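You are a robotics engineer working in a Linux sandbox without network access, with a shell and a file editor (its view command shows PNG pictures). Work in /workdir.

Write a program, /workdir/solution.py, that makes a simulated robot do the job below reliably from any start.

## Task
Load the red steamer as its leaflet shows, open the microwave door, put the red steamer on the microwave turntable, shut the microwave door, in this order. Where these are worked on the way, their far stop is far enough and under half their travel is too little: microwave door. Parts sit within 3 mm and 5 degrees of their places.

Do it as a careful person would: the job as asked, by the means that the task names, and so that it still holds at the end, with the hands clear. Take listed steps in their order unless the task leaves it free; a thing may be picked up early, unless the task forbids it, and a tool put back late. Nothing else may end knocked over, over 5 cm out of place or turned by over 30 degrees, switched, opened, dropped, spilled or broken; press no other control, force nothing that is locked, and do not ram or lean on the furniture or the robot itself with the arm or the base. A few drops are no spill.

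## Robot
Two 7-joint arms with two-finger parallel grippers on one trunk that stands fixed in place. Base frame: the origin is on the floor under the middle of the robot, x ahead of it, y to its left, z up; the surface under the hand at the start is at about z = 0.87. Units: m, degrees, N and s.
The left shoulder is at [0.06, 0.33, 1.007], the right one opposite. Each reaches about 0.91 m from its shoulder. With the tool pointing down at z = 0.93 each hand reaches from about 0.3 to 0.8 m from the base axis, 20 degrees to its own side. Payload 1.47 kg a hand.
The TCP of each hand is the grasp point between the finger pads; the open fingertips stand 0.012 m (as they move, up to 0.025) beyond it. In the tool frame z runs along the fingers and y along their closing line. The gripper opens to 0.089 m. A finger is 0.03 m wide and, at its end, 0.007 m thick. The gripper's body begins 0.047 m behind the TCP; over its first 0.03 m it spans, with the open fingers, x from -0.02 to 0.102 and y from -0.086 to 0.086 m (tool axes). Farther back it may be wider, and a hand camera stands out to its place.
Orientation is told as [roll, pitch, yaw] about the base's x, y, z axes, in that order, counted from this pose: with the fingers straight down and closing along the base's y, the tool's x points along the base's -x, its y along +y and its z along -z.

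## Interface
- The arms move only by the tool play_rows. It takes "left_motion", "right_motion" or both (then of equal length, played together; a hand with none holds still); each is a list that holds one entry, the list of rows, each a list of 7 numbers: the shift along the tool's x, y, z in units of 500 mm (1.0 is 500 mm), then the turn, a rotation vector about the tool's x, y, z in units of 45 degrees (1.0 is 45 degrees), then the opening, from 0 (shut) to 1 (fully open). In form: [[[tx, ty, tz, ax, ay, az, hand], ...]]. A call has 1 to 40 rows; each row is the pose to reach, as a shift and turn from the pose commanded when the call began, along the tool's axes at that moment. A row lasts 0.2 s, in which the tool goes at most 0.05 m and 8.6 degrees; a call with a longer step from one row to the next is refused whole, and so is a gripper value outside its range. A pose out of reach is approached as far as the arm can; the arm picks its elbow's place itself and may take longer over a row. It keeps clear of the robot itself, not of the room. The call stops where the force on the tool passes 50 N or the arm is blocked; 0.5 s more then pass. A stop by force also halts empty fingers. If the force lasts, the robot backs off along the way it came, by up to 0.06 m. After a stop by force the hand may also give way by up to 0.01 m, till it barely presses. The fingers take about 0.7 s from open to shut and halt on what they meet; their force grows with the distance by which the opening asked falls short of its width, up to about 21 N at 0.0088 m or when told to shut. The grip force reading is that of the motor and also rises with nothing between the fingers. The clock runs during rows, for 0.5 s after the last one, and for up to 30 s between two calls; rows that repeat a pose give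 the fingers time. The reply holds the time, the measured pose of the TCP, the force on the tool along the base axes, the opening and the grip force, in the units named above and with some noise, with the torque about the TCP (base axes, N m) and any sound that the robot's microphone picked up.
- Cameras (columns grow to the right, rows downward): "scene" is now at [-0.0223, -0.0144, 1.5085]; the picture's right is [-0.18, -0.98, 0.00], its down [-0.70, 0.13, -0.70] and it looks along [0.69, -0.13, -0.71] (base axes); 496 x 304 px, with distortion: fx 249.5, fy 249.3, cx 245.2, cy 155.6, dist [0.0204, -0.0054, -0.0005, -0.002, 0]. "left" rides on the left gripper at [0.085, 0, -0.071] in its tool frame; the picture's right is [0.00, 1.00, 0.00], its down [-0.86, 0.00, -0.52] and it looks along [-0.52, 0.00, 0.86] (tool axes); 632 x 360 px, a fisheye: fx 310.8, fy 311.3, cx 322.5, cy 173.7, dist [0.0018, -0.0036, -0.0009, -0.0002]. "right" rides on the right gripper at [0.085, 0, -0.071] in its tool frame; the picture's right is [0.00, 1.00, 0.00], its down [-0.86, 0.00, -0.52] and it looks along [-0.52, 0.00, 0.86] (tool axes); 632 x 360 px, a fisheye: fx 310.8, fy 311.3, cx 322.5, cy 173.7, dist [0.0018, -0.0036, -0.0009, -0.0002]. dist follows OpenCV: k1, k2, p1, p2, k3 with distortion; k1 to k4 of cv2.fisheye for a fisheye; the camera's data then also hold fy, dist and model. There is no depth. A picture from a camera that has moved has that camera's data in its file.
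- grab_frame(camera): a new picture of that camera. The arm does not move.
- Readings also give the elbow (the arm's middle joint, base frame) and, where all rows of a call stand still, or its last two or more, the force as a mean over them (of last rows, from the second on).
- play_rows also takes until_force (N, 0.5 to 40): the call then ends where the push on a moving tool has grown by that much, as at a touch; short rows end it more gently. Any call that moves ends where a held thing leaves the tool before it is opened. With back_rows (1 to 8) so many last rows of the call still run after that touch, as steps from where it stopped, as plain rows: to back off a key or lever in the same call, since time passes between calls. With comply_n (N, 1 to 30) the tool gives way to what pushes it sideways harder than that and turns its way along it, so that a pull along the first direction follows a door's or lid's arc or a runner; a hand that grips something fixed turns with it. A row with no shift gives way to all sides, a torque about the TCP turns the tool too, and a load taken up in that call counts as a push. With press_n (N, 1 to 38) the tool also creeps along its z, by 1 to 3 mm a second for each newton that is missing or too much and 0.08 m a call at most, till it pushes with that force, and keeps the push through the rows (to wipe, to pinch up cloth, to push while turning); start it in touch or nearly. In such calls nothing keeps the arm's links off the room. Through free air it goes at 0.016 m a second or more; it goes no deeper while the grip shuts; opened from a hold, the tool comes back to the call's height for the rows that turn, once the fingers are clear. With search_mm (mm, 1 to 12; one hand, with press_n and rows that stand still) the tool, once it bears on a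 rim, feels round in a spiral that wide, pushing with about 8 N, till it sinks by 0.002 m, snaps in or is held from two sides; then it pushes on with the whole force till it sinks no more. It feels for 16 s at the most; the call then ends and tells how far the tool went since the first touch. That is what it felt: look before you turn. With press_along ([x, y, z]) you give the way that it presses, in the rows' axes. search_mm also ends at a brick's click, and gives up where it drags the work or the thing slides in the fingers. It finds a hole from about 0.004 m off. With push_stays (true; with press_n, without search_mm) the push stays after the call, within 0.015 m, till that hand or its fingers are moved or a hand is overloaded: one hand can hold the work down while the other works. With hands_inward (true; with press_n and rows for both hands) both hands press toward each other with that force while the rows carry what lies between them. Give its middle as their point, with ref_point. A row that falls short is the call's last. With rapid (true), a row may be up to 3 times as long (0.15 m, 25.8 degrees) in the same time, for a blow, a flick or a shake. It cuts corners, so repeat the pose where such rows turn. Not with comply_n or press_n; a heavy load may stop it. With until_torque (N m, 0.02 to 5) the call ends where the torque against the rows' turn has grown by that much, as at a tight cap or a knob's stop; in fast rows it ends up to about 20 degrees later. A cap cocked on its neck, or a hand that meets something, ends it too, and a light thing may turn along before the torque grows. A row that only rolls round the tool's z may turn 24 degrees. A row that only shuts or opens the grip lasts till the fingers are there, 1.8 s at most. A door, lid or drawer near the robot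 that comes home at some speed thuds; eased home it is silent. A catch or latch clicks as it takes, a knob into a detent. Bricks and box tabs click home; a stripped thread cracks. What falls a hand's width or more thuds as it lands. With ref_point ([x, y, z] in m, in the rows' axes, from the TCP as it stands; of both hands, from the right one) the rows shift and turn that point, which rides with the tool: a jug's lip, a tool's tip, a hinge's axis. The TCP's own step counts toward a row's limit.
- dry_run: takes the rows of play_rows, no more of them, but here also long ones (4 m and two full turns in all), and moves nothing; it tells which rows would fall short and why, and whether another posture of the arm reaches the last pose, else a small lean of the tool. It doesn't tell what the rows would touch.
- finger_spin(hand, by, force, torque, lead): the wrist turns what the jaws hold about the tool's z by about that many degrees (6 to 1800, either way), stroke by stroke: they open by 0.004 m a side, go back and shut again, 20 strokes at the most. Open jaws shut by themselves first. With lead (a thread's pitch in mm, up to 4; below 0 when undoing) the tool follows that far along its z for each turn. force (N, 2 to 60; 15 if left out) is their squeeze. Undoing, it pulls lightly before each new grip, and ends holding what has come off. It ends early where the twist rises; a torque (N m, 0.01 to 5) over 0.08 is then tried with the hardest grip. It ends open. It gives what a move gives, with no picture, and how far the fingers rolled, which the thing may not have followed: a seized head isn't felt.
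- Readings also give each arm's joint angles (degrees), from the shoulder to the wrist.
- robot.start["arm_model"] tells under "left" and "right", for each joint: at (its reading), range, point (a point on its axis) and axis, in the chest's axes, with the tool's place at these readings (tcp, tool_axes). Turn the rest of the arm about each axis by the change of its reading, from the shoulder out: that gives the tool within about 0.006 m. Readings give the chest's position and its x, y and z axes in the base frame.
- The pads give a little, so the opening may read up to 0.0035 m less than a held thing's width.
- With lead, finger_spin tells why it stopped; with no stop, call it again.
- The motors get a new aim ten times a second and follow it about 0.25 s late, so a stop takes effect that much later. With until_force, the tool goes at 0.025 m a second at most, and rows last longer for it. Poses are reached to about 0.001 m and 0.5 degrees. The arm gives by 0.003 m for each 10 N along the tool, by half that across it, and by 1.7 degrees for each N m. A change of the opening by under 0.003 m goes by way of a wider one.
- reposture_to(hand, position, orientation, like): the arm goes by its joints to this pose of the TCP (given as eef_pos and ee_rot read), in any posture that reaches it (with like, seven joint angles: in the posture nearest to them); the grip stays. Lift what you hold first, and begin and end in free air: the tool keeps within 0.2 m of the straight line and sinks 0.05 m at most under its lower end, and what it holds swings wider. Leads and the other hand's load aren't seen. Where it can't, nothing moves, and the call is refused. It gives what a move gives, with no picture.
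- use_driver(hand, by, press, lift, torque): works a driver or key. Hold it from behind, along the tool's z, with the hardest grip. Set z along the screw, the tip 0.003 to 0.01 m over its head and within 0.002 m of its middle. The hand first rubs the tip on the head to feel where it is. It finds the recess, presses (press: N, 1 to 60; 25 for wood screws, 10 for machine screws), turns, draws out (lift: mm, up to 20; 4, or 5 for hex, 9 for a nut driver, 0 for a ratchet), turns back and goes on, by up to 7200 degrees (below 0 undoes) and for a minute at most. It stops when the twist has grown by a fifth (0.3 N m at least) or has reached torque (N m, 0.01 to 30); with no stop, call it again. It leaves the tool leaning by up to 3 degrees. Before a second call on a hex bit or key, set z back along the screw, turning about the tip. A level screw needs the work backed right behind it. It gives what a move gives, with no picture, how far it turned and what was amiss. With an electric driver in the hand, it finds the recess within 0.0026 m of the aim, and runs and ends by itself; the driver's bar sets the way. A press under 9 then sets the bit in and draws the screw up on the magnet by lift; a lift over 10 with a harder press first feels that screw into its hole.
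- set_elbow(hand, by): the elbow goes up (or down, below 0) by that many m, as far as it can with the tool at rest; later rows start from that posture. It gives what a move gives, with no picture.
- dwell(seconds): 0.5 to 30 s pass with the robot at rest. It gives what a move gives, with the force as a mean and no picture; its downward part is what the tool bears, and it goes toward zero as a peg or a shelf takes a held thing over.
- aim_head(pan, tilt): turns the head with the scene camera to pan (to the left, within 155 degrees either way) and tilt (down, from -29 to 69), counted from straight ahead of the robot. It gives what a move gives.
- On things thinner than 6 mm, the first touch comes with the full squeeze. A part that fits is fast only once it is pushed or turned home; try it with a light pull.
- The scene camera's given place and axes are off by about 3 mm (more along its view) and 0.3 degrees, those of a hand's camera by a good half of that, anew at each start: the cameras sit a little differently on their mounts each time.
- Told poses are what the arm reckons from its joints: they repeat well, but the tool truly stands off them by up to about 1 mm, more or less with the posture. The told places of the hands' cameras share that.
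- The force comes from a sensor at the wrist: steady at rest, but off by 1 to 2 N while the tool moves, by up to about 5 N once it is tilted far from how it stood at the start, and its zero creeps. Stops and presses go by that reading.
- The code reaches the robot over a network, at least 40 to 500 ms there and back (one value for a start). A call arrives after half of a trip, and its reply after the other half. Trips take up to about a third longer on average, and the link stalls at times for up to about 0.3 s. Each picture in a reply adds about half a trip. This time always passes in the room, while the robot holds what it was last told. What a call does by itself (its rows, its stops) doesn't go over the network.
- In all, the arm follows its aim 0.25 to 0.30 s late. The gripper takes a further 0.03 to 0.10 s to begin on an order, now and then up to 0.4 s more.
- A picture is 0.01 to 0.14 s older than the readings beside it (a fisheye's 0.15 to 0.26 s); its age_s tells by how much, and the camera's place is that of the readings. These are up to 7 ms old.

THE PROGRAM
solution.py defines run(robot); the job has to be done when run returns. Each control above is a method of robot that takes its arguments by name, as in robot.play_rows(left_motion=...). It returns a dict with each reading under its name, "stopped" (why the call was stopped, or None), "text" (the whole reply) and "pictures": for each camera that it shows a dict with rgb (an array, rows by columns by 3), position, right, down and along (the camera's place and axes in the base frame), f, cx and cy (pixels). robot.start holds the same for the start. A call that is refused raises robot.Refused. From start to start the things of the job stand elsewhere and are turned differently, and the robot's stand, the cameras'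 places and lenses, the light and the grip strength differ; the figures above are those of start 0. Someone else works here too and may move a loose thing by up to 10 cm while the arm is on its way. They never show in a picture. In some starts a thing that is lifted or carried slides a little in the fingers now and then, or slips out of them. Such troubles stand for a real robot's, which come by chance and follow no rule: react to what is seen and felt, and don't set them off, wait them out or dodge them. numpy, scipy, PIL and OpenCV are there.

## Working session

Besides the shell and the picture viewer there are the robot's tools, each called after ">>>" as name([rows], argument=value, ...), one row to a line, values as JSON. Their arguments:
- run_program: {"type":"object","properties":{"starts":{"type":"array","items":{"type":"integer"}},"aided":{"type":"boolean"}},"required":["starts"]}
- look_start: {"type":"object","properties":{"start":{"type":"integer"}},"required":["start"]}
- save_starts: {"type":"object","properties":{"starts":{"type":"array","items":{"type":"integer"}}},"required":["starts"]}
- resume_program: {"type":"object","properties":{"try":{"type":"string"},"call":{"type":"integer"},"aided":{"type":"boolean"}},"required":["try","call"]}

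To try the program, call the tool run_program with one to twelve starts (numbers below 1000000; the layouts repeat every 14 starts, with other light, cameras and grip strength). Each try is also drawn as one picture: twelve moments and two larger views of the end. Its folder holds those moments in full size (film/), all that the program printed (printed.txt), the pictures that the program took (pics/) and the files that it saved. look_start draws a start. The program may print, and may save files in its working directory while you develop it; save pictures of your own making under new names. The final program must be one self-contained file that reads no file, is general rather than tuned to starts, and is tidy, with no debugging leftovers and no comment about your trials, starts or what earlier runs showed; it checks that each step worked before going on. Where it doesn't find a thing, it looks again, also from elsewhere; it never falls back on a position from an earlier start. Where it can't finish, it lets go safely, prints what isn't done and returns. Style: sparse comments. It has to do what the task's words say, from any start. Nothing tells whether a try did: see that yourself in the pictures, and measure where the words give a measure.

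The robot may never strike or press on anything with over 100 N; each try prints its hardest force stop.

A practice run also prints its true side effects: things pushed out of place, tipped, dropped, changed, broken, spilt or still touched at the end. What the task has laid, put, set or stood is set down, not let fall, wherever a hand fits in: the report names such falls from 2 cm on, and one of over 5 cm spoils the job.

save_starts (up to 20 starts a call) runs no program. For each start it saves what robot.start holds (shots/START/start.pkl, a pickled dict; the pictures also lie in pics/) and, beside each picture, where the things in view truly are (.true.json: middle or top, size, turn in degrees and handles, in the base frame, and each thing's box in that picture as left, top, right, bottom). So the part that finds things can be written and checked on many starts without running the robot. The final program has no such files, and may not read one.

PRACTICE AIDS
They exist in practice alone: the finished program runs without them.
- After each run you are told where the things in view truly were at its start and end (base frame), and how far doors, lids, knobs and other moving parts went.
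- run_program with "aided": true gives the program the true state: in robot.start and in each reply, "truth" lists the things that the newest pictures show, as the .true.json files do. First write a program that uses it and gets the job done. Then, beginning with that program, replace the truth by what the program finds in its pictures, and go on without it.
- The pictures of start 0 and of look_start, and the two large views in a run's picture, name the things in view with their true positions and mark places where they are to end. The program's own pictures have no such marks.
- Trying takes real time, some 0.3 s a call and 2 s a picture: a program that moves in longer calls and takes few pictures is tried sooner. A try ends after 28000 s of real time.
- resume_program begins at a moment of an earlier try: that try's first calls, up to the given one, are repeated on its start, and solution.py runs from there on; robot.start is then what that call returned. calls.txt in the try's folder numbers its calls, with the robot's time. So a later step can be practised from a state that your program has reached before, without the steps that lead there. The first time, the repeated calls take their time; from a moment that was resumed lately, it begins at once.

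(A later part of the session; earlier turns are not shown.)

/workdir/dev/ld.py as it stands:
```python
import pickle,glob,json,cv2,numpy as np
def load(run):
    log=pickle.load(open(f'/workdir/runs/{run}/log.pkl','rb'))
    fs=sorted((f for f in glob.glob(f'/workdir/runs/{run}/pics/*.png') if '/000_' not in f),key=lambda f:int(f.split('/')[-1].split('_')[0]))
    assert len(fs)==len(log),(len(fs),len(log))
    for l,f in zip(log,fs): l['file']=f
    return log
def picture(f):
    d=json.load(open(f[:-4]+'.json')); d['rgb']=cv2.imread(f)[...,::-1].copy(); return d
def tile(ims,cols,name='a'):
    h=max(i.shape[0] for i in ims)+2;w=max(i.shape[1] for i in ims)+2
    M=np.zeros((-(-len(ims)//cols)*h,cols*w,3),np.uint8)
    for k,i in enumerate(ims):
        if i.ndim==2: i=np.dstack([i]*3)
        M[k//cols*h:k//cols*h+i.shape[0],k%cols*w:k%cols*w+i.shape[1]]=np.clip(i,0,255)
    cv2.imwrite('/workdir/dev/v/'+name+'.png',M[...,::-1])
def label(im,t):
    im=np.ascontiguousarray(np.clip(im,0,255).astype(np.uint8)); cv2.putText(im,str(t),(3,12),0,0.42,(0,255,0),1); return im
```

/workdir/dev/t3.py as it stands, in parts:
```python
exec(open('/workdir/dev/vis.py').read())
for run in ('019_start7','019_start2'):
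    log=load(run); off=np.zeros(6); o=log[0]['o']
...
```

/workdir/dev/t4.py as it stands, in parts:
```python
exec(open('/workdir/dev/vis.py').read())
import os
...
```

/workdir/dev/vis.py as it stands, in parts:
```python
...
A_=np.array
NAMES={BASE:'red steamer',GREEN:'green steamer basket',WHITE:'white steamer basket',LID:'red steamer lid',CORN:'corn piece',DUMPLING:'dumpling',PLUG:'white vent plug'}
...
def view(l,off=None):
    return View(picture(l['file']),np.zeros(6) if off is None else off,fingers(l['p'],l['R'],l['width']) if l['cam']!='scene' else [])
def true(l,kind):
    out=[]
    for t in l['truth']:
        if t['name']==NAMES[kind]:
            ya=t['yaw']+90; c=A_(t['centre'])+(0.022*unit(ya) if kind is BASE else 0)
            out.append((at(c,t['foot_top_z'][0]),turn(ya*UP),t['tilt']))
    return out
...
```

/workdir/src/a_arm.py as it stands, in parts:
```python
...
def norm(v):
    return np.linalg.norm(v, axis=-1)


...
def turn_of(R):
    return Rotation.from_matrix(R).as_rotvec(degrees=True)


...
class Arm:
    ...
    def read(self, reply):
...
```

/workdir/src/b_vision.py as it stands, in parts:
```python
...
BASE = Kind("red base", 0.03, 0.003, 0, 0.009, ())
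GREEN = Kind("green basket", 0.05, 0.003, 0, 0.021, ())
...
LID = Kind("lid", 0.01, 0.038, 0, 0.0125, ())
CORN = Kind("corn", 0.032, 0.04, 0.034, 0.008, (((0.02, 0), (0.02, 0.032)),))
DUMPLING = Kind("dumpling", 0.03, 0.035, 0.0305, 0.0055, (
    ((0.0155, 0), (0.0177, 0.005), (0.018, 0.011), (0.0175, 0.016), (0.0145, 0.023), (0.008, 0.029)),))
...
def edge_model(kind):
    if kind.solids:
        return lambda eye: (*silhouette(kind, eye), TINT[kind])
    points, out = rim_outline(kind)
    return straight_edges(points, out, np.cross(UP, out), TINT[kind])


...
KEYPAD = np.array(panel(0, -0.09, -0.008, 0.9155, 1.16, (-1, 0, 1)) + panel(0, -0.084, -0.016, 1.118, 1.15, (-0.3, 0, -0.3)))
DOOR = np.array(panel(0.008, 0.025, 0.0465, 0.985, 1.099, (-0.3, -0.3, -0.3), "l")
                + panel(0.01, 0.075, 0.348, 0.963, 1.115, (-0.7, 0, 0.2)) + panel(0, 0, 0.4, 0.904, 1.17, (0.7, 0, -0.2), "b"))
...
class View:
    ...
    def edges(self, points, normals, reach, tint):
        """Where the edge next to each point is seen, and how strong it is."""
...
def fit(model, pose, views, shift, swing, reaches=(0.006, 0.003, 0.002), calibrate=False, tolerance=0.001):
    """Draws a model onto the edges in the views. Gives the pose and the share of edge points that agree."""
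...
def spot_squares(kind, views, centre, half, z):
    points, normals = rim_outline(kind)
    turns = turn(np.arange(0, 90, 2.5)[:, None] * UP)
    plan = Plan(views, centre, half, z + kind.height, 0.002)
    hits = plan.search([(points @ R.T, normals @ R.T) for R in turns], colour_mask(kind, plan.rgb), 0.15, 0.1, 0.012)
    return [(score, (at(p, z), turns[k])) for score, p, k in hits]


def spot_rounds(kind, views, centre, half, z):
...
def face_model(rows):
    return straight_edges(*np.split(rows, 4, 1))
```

```bash
cd /workdir && cat > dev/t5.py <<'E'
exec(open('/workdir/dev/vis.py').read())
log=load('019_start7'); o=log[0]['o']; off=np.zeros(6); V=[view(l,off) for l in log if l['tag']=='oven']
t=A_([.6147,-.046,0])+o
p,q=fit(face_model(np.r_[KEYPAD,DOOR]),(t,np.eye(3)),V,(.01,.01,.002),(0,0,2),(.006,.003,.002,.002),calibrate=True); print(p[0]-t,turn_of(p[1]),q,off)
rows=np.r_[KEYPAD,DOOR]; cut=np.r_[0,1+np.nonzero(norm(np.diff(rows[:,:3],axis=0))>.005)[0],len(rows)]
for a,b in zip(cut,cut[1:]):
    out=[]
    for v in V:
        X,n,tint=face_model(rows[a:b])((v.mount[0]-p[0])@p[1]); X=p[0]+X@p[1].T; Y,s=v.edges(X,n,.003,tint); k=np.nan_to_num(s)>2
        out.append((round(float(np.median(((Y-X)*n).sum(1)[k]))*1000,1),int(np.median(s[k]))) if k.sum()>3 else None)
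    print(rows[a,:6],out)
for run in ('019_start7','019_start2'):
    log=load(run); off=np.zeros(6)
    L=[l for l in log if l['tag']=='calib']; V=[view(l,off) for l in L]; t=true(L[0],BASE)[0]
    fit(edge_model(BASE),(t[0]+.002,t[1]),V,.005,(.3,.3,3),(.006,.003,.002,.002),calibrate=True)
    for i,l in enumerate(log):
        w=l['tag'].split(' ',1)
        if len(w)<2 or w[1] not in NAMES.values(): continue
        kind=[k for k in NAMES if NAMES[k]==w[1]][0]; v=view(l,off)
        if w[0] in ('find','stack') and not kind.solids:
            t=true(l,kind)[0]; H=spot_squares(kind,[v],t[0],.2,t[0][2]); p,q=fit(edge_model(kind),H[0][1],[v],.01,3); r=turn_of(p[1]@t[1].T)
            h=fit(edge_model(kind),p,[view(log[i+1],off)],(.005,.005,0),(0,0,2)) if w[0]=='find' else (p,0)
            print(l['tag'],[round(float(h[0]),2) for h in H[:2]],((p[0]-t[0])*1000).round(1),np.degrees(p[1][:2,2]).round(1),round(q,2),'hover',((h[0][0]-p[0])*1000).round(1),round(h[1],2))
        if w[0]=='find' and kind.solids:
            T=true(l,kind); H=spot_rounds(kind,[v],v.mount[0],.05,.872); out=[]
            for s,p in H[:3]:
                p,q=fit(edge_model(kind),p,[v],(.005,.005,0),0,(.003,.002)); out.append((round(float(s),2),round(float(q),2)))
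            p,q=fit(edge_model(kind),H[0][1],[v],(.005,.005,0),0,(.003,.002)); t=min(T,key=lambda t:norm(t[0]-p[0]))
            p2,q2=fit(edge_model(kind),p,[view(log[i+1],off)],(0,0,.003),0,(.003,.002))
            print(l['tag'],out,((p2[0]-t[0])*1000).round(1),round(q2,2))
        if w[0]=='filled' and kind is not LID:
            f=CORN if kind is GREEN else DUMPLING; t=true(l,kind)[0]; T=true(l,f); out=[]
            for s,p in spot_rounds(f,[v],t[0],.08,t[0][2]+.01):
                if p[1][2,2]<.9: continue
                p,q=fit(edge_model(f),p,[v],(.005,.005,0),0,(.003,.002)); out.append((round(float(s),2),round(float(q),2),round(float(min(norm((t[0]-p[0])[:2]) for t in T))*1000,1)))
            print('filled',f.name,out)
E
python3 dev/t5.py
```

```text
[ 0.0002  0.0018 -0.0015] [ 0.      0.     -0.8575] 0.8088455772113943 [-0.002  -0.0001  0.0012 -0.2764  0.2087  0.1089]
[ 0.     -0.09    0.9235  0.     -1.      0.    ] [(0.2, 12), (0.1, 13), (0.3, 13), (-0.6, 7), (0.1, 10)]
[ 0.     -0.008   0.9235  0.      1.      0.    ] [(0.1, 12), (0.2, 12), (0.2, 13), (0.4, 13), (0.2, 12)]
[ 0.     -0.082   0.9155  0.      0.     -1.    ] [(0.2, 12), (0.0, 12), (0.2, 12), (0.1, 12), (-0.2, 12)]
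[ 0.    -0.082  1.16   0.     0.     1.   ] [None, None, None, (-1.4, 14), (-1.6, 13)]
[ 0.    -0.084  1.126  0.    -1.     0.   ] [None, None, None, (-0.2, 37), None]
[ 0.    -0.016  1.126  0.     1.     0.   ] [None, None, None, (-0.1, 40), (-0.3, 38)]
[ 0.    -0.076  1.118  0.     0.    -1.   ] [None, None, None, (0.1, 39), (-0.0, 39)]
[ 0.    -0.076  1.15   0.     0.     1.   ] [None, None, None, (-0.6, 41), (-0.7, 40)]
[0.008  0.0465 0.993  0.     1.     0.    ] [(-0.4, 25), (-0.2, 21), (0.4, 26), (-0.6, 52), (-0.3, 28)]
[ 0.01   0.075  0.971  0.    -1.     0.   ] [(-0.0, 19), (-0.4, 19), (-1.3, 18), (1.2, 21), (-0.1, 20)]
[0.01  0.348 0.971 0.    1.    0.   ] [None, None, (-2.9, 23), None, None]
[ 0.01   0.083  0.963  0.     0.    -1.   ] [(1.3, 7), None, (1.3, 6), (0.1, 8), (-2.4, 4)]
[0.01  0.083 1.115 0.    0.    1.   ] [(1.3, 18), (1.6, 19), (0.4, 24), (-0.9, 15), None]
[ 0.     0.008  0.904  0.     0.    -1.   ] [(-0.3, 28), (-0.9, 23), (-0.0, 30), (-0.8, 22), (-0.1, 28)]
find red steamer [0.69] [-0.2 -0.3 -1.1] [-0.4  0.1] 0.94 hover [ 0.7 -0.2  0. ] 0.99
stack red steamer [0.68] [-0.2  0.2 -1. ] [-0.3  0.3] 1.0 hover [0. 0. 0.] 0
find green steamer basket [0.69] [ 0.3 -0.4 -0.5] [-0.4  0. ] 1.0 hover [ 0.3 -0.4  0. ] 1.0
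stack green steamer basket [0.68] [ 0.2 -1.  -0.8] [-0.3  0.3] 1.0 hover [0. 0. 0.] 0
find corn piece [(0.68, 1.0), (0.31, 0.33)] [-0.3 -0.2 -0.5] 0.85
filled corn [(0.66, 0.99, 0.5)]
find corn piece [(0.77, 1.0), (0.33, 0.44)] [ 0.  -0.2  0.8] 1.0
filled corn [(0.64, 0.99, 0.5), (0.64, 0.99, 0.5)]
find corn piece [(0.83, 1.0), (0.33, 0.34)] [ 0.3 -0.7 -0.1] 1.0
filled corn [(0.65, 0.97, 0.3), (0.61, 1.0, 1.3), (0.61, 0.94, 0.7)]
find corn piece [(0.82, 1.0), (0.32, 0.33)] [-0.5  0.2  0.8] 1.0
filled corn [(0.64, 1.0, 0.5), (0.64, 0.89, 0.3), (0.64, 1.0, 0.3), (0.3, 0.84, 0.5)]
stack green steamer basket [0.65] [ 0.5 -0.6 -0.8] [-0.3  0.4] 1.0 hover [0. 0. 0.] 0
find white steamer basket [0.61, 0.52] [ 0.4 -0.1 -0.5] [-0.   0.2] 1.0 hover [-0.7 -0.1  0. ] 0.92
stack white steamer basket [0.53, 0.17] [-0.3 -0.4 -0.6] [-0.4  0.2] 0.83 hover [0. 0. 0.] 0
find dumpling [(0.8, 1.0)] [ 0.  -0.4 -0.1] 0.96
filled dumpling [(0.61, 1.0, 0.8), (0.29, 0.75, 91.0), (0.28, 0.77, 66.4), (0.27, 0.71, 65.4)]
find dumpling [(0.77, 1.0)] [ 0.2 -0.1 -0.4] 0.93
filled dumpling [(0.66, 1.0, 0.9), (0.59, 0.98, 0.7), (0.27, 0.86, 68.0)]
find dumpling [(0.78, 1.0)] [ 0.3 -0.9  0.8] 0.98
filled dumpling [(0.64, 1.0, 0.5), (0.6, 1.0, 0.3), (0.58, 1.0, 0.5), (0.3, 0.73, 58.7)]
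find dumpling [(0.72, 1.0)] [ 0.2 -0.3  1.2] 0.98
filled dumpling [(0.63, 1.0, 0.9), (0.56, 0.64, 4.9), (0.54, 0.95, 0.2), (0.54, 1.0, 0.7)]
stack white steamer basket [0.52, 0.17] [-0.4 -0.5 -0.5] [-0.4  0.3] 0.84 hover [0. 0. 0.] 0
find red steamer lid [0.77] [ 0.4 -0.1 -2.1] [0.4 0.5] 1.0 hover [-0.1  0.1  0. ] 1.0
stack red steamer lid [0.71] [-0.2 -0.5 -2.2] [-0.1  0.2] 0.99 hover [0. 0. 0.] 0
find white vent plug [(0.74, 1.0), (0.34, 0.56), (0.31, 0.56)] [-0.1 -0.2  0.9] 0.91
find red steamer [0.7] [ 8.8 -0.5  1.1] [0.5 6.6] 0.73 hover [-2.8 -2.7  0. ] 0.36
stack red steamer [0.7] [ 0.5  1.2 -0.3] [ 0.2 -0.2] 1.0 hover [0. 0. 0.] 0
find green steamer basket [0.77] [ 0.3  0.5 -0. ] [-0.3 -0.1] 1.0 hover [-0.1 -0.7  0. ] 1.0
stack green steamer basket [0.68] [0.4 1.4 0.1] [ 0.2 -0.2] 1.0 hover [0. 0. 0.] 0
find corn piece [(0.64, 0.87), (0.3, 0.32)] [-0.1  0.6  1. ] 1.0
filled corn [(0.63, 0.96, 1.3)]
find corn piece [(0.67, 0.99), (0.29, 0.3)] [-0.2  1.  -0.1] 0.89
filled corn [(0.63, 0.99, 1.0), (0.61, 1.0, 0.4)]
find corn piece [(0.83, 1.0), (0.26, 0.33)] [-0.2  0.9  0.2] 0.93
filled corn [(0.64, 1.0, 0.6), (0.6, 0.96, 0.9), (0.56, 1.0, 1.0)]
find corn piece [(0.83, 1.0), (0.33, 0.34)] [ 0.1  1.  -0. ] 0.91
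```

```bash
cd /workdir && ls . src dev runs && cat src/a_arm.py
```

```text
.:
dev
pics
runs
shots
solution.py
src
start0

dev:
base.py
dbg.py
e1.py
e10.py
e11.py
e12.py
e13.py
e14.py
e2.py
e3.py
e4.py
e5.py
e6.py
e7.py
e8.py
e9.py
fake.py
ld.py
mont.py
mv.py
t.py
t2.py
t3.py
t4.py
t5.py
tr.py
v
vis.py
vt.py

runs:
002_start0
003_start1
004_start1
005_start1
006_start1
007_start1
008_start1
009_start1
010_start1
011_start1
012_start1
013_start1
014_start1
015_start1
016_start1
017_start1
019_start2
019_start7

src:
a_arm.py
b_vision.py
"""Loads the steamer, opens the microwave, sets the steamer on the turntable and shuts the door."""
import itertools
import warnings
from collections import namedtuple

import cv2
import numpy as np
from scipy import ndimage
from scipy.spatial.transform import Rotation

warnings.filterwarnings("ignore", message="Gimbal lock")

UP = np.array([0.0, 0.0, 1.0])
DOWN = np.diag([-1.0, 1.0, -1.0])
SPAN = 0.0888
EYE = np.array([0.085, 0.0, -0.071])
EMPTY = np.zeros((0, 4))


class Trouble(Exception):
    pass


# ---------------------------------------------------------------- geometry

def unit(az):
    az = np.radians(az)
    return np.stack([np.cos(az), np.sin(az), 0 * az], -1)


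def heading(v):
    return np.degrees(np.arctan2(v[1], v[0]))


def wrap(angle, period=360):
    return (angle + period / 2) % period - period / 2


def norm(v):
    return np.linalg.norm(v, axis=-1)


def at(p, z):
    return np.array([p[0], p[1], z])


def turn(vector):
    return Rotation.from_rotvec(vector, degrees=True).as_matrix()


def turn_of(R):
    return Rotation.from_matrix(R).as_rotvec(degrees=True)


def down(yaw, lean=0.0, toward=0.0):
    """Fingers down with the camera on the side `yaw`, the tips leaning toward a heading."""
    return turn(lean * unit(toward - 90)) @ turn((yaw + 180) * UP) @ DOWN


def level(az, dip=0.0, roll=0.0):
    """Fingers along the heading `az`; with no roll the camera is on top."""
    return down(az, 90 - dip, az) @ turn(roll * UP)


def compose(a, b):
    return a[0] + a[1] @ b[0], a[1] @ b[1]


def inverse(a):
    return -a[0] @ a[1], a[1].T


def raised(pose, by):
    return pose[0] + by * UP, pose[1]


def backed(pose, by):
    return pose[0] - by * pose[1][:, 2], pose[1]


def between(a, b, step, swing):
    (p0, R0), (p1, R1) = a, b
    w = turn_of(R1 @ R0.T)
    n = int(max(norm(p1 - p0) / step, norm(w) / swing)) + 1
    return [(p0 + (p1 - p0) * k / n, turn(w * k / n) @ R0) for k in range(1, n + 1)]


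def tip_length(opening):
    return np.interp(opening, [0, 0.02, 0.036, 0.045, 0.06, 0.075, SPAN],
                     [0.0245, 0.025, 0.0246, 0.0237, 0.0211, 0.0171, 0.0122])


def block(centre, half, z0, z1, yaw=0.0, rounding=0.0):
    return np.array([centre[0], centre[1], (z0 + z1) / 2, half[0], half[1], (z1 - z0) / 2, yaw, rounding])


def post(centre, radius, z0, z1):
    return block(centre, (radius, radius), z0, z1, rounding=radius)


def box(low, high):
    return block((low + high) / 2, (high - low) / 2, low[2], high[2])


def clearance(balls, blocks):
    """Least gap between balls (..., n, 4) and upright blocks."""
    gap = np.ones(balls.shape[:-2])
    for b in blocks:
        d = np.abs((balls[..., :3] - b[:3]) @ turn(b[6] * UP)) - b[3:6]
        flat = d[..., :2] + b[7]
        d = np.stack([norm(np.maximum(flat, 0)) + np.minimum(flat.max(-1), 0) - b[7], d[..., 2]], -1)
        gap = np.minimum(gap, (norm(np.maximum(d, 0)) + np.minimum(d.max(-1), 0) - balls[..., 3]).min(-1))
    return gap


def moved(balls, p, R):
    centres = np.asarray(p)[..., None, :] + balls[:, :3] @ np.swapaxes(R, -1, -2)
    return np.concatenate([centres, np.broadcast_to(balls[:, 3:], centres.shape[:-1] + (1,))], -1)


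def hand_balls(p, R, opening):
    y, z = opening / 2, tip_length(opening)
    half = [(x, y + 0.003, z - h, 0.005) for x in (-0.011, 0, 0.011) for h in (0.005, 0.018, 0.032)]
    half += [(0, y + 0.007, z - 0.018, 0.008), (0, y + 0.007, z - 0.033, 0.009), (0, y + 0.008, z - 0.05, 0.016),
             (0, 0.036 + 0.8 * y, -0.056, 0.02), (0, 0.03 + 0.4 * y, -0.08, 0.025), (0, 0.025, -0.075, 0.028),
             (0, 0.015, -0.11, 0.04), (-0.03, 0.008, -0.1, 0.025)]
    middle = [(0.091, 0, -0.081, 0.029), (0.055, 0, -0.115, 0.025), (0, 0, -0.15, 0.045)]
    return moved(np.array(half + [(a, -b, c, r) for a, b, c, r in half] + middle), p, R)


# ---------------------------------------------------------------- arms

class Chain:
    """Kinematics of one arm, for many postures at once."""

    def __init__(self, start, side):
        model = start["arm_model"][side]
        axes, origin = np.array(start["chest axes"]), np.array(start["chest position"])
        self.zero = np.array(model["at"])
        self.low, self.high = np.array(model["range"]).T
        self.points = np.array(model["point"]) @ axes + origin
        self.axes = np.array(model["axis"]) @ axes
        self.axes /= norm(self.axes)[:, None]
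        self.tcp = np.array(model["tcp"]) @ axes + origin
        self.tool = turn(turn_of((np.array(model["tool_axes"]) @ axes).T))
        self.shoulder = self.points[0]

    def fk(self, q):
        q = np.atleast_2d(q)
        turns = turn((self.axes * (q - self.zero)[..., None]).reshape(-1, 3)).reshape(-1, 7, 3, 3)
        R, t = np.tile(np.eye(3), (len(q), 1, 1)), np.zeros((len(q), 3))
        points, axes = [], []
        for j in range(7):
            points.append(R @ self.points[j] + t)
            axes.append(R @ self.axes[j])
            R = R @ turns[:, j]
            t = points[j] - R @ self.points[j]
        return R @ self.tcp + t, R @ self.tool, points, axes

    def ik(self, p, R, q, steps, swivel=1.0):
        for _ in range(steps):
            p0, R0, points, axes = self.fk(q)
            error = np.c_[p - p0, 0.25 * np.radians(turn_of(R @ R0.transpose(0, 2, 1)))]
            size = norm(error)
            if size.max() < 2e-4:
                break
            J = np.stack([np.c_[np.cross(a, p0 - c), 0.25 * a] for a, c in zip(axes, points)], 1)
            J[:, 2] *= swivel
            error *= np.minimum(1, 0.08 / (size + 1e-9))[:, None]
            step = J @ np.linalg.solve(J.transpose(0, 2, 1) @ J + 1e-4 * np.eye(6), error[..., None])
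            q = np.clip(q + np.degrees(step[..., 0]), self.low + 3, self.high - 3)
        return q, size < 1e-3

    def postures(self, p, R):
        bearing = heading(p - 0.247 * R[:, 2] - self.shoulder) * np.sign(self.axes[0, 2])
        upright = R[2, 2] < -0.75
        swivels = (0, -40, 40) if upright else (0, -15, 15, -30, 30, -50, 50, -80, 80)
        wrists = [(0, 90)] if upright else itertools.product((-120, 0, 120), (-60, 80))
        seeds = [(bearing - s, 10, s, 90, *w, roll) for w in wrists for s in swivels for roll in (-120, 0, 120)]
        q, ok = self.ik(p, R, np.array(seeds, float), 45, swivel=0.0)
        return q[ok][np.unique(np.round(q[ok] / 5), axis=0, return_index=True)[1]]

    def follow(self, q, poses):
        """The postures that straight moves through the poses lead to, and whether they get there."""
        trail, ok = [q], np.ones(len(q), bool)
        for a, b in zip(poses, poses[1:]):
            for p, R in between(a, b, 0.04, 10):
                q, reached = self.ik(p, R, q, 6)
                trail.append(q)
                ok &= reached
        return np.array(trail), ok

    def balls(self, q, opening):
        """Balls that cover the links, and those that cover the hand."""
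        p, R, c, a = self.fk(q)
        forearm = a[4] * np.sum((c[4] - c[3]) * a[4], -1, keepdims=True)
        links = [(c[1] + k * (c[2] - c[1]), 0.065) for k in (0.5, 0.75)]
        links += [(c[3] + k * a[3], 0.055) for k in (-0.045, 0.045)]
        links += [(c[4] - k * forearm, r) for k, r in ((0.8, 0.07), (0.6, 0.055), (0.45, 0.05), (0.3, 0.05), (0.15, 0.055))]
        links += [(c[4] + k * a[5], 0.045) for k in (-0.03, 0.03)]
        links += [(p - k * R[:, :, 2], 0.045) for k in (0.19, 0.23, 0.27)]
        return np.stack([np.c_[centre, np.full(len(p), r)] for centre, r in links], 1), hand_balls(p, R, opening)


class Arm:
    def __init__(self, robot, side, room):
        self.robot, self.side, self.room = robot, side, room
        self.chain = Chain(robot.start, side)
        self.other = None
        self.load = EMPTY
        self.read(robot.start)
        self.opening = self.width

    def read(self, reply):
        side = self.side
        self.p = np.array(reply[side + "_eef_pos"], float)
        self.R = Rotation.from_euler("xyz", reply[side + "_ee_rot"], degrees=True).as_matrix() @ DOWN
        self.q = np.array(reply[side + "_joint angles"], float)
        self.width = reply[side + "_width"]
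        self.force = np.array(reply.get(side + "_mean force", reply[side + "_force"]), float)
        self.stopped, self.text = reply.get("stopped"), reply.get("text", "")

    def play(self, poses, **options):
        """Goes through closely spaced poses; tells whether it got to the last."""
        for k in range(0, len(poses), 40):
            rows = [np.r_[(p - self.p) @ self.R / 0.5, turn_of(self.R.T @ R) / 45, np.clip(self.opening / SPAN, 0, 1)]
                    for p, R in poses[k:k + 40]]
            self.read(self.robot.play_rows(**{self.side + "_motion": [np.array(rows).tolist()]}, **options))
            if self.stopped:
                return False
        return True

    def move(self, p=None, R=None, step=0.035, swing=7.0):
        goal = (self.p if p is None else p, self.R if R is None else R)
        return self.play(between((self.p, self.R), goal, step, swing) + [goal])

    def settle(self, p, R, **pace):
        if not self.move(p, R, **pace):
            return False
        return (norm(p - self.p) < 0.0004 and norm(turn_of(R @ self.R.T)) < 0.3) or self.move(p, R)

    def touch(self, p, force, step=0.001):
        """Creeps toward p; tells whether it met something on the way."""
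        return not self.play(between((self.p, self.R), (p, self.R), step, 1), until_force=force)

    def grip(self, opening):
        self.opening = opening
        return self.play([(self.p, self.R)] * 3)

    def gaps(self, q, hand=True):
        """How far each posture keeps from the room and from the robot itself."""
        links, palm = self.chain.balls(q, self.width)
        balls = np.concatenate([links, palm, moved(self.load, *self.chain.fk(q)[:2])], 1) if hand else links
        other = np.concatenate(self.other.chain.balls(self.other.q, self.other.width), 1)[0]
        body = [post(b, b[3], b[2] - b[3], b[2] + b[3]) for b in other[other[:, 3] > 0.015]]
        body += [block((-0.1, 0), (0.23, 0.45), 0, 0.75), post((-0.06, 0), 0.1, 0, 1.6)]
        own = norm(palm[:, :, None, :3] - links[:, None, :7, :3]) - palm[:, :, None, 3] - links[:, None, :7, 3]
        bases = [post(arm.chain.shoulder, 0.11, 0, 1.08) for arm in (self, self.other)]
        return np.minimum.reduce([clearance(balls, self.room() + body), own.min((1, 2)) + 0.03,
                                  clearance(np.concatenate([links[:, 8:], palm], 1), bases) + 0.02])

    def plan(self, poses, stay=False):
        """Postures for the first pose from which straight moves lead through the others, the best first."""
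        q = self.q[None] if stay else self.chain.postures(*poses[0])
        if len(q) == 0:
            return []
        trail, ok = self.chain.follow(q, poses)
        if not ok.any():
            return []
        trail = trail[:, ok]
        gap = self.gaps(trail.reshape(-1, 7), hand=False).reshape(trail.shape[:2]).min(0)
        slack = np.minimum(trail - self.chain.low, self.chain.high - trail).min((0, 2))
        slack = np.minimum(slack, trail[..., 3].min(0) - 23)
        merit = np.minimum(gap, 0.05) + 0.003 * np.minimum(slack, 15)
        merit -= 1e-4 * np.abs(trail[..., 2]).max(0) + 1e-5 * norm(trail[0] - self.q)
        return [(merit[k], trail[0, k]) for k in np.argsort(-merit) if gap[k] > 0.008 and slack[k] > 4]

    def route(self, goal):
        margin = min(0.03, self.gaps(np.array([self.q, goal])).min() - 0.004)

        def free(a, b):
            return self.gaps(np.linspace(a, b, int(np.abs(b - a).max() / 4) + 3)).min() >= margin

        if free(self.q, goal):
            return [goal]
        rng = np.random.default_rng(0)
        vias = (self.q + goal) / 2 + rng.normal(size=(600, 7)) * rng.uniform(10, 60, (600, 1))
        vias = np.clip(vias, self.chain.low + 10, self.chain.high - 10)
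        vias = vias[(self.gaps(vias) > 0.05) & (vias[:, 3] > 35)]
        if len(self.load):
            vias = vias[self.chain.fk(vias)[1][:, 2, 2] < -0.85]
        for via in vias[np.argsort(norm(vias - self.q) + norm(vias - goal))][:80]:
            if free(self.q, via) and free(via, goal):
                return [via, goal]
        return None

    def swing_to(self, q):
        p, R = self.chain.fk(np.linspace(self.q, q, 13))[:2]
        if norm(p - np.linspace(p[0], p[-1], 13)).max() > 0.14 or p[:, 2].min() < min(p[0, 2], p[-1, 2]) - 0.03:
            self.swing_to((self.q + q) / 2)
            return self.stopped or self.swing_to(q)
        angles = Rotation.from_matrix(R[-1] @ DOWN).as_euler("xyz", degrees=True)
        self.read(self.robot.reposture_to(hand=self.side, position=p[-1].tolist(), orientation=angles.tolist(), like=q.tolist()))

    def travel(self, *poses):
        """Goes through free air to the first pose, in a posture that suits the others."""
        for _, goal in self.plan(poses)[:5]:
            try:
                for q in self.route(goal) or []:
                    self.swing_to(q)
                    if self.stopped:
                        return False
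            except self.robot.Refused:
                continue
            if np.abs(self.q - goal).max() < 15:
                return True
        raise Trouble(f"the {self.side} arm finds no way to {np.round(poses[0][0], 2)}")
```

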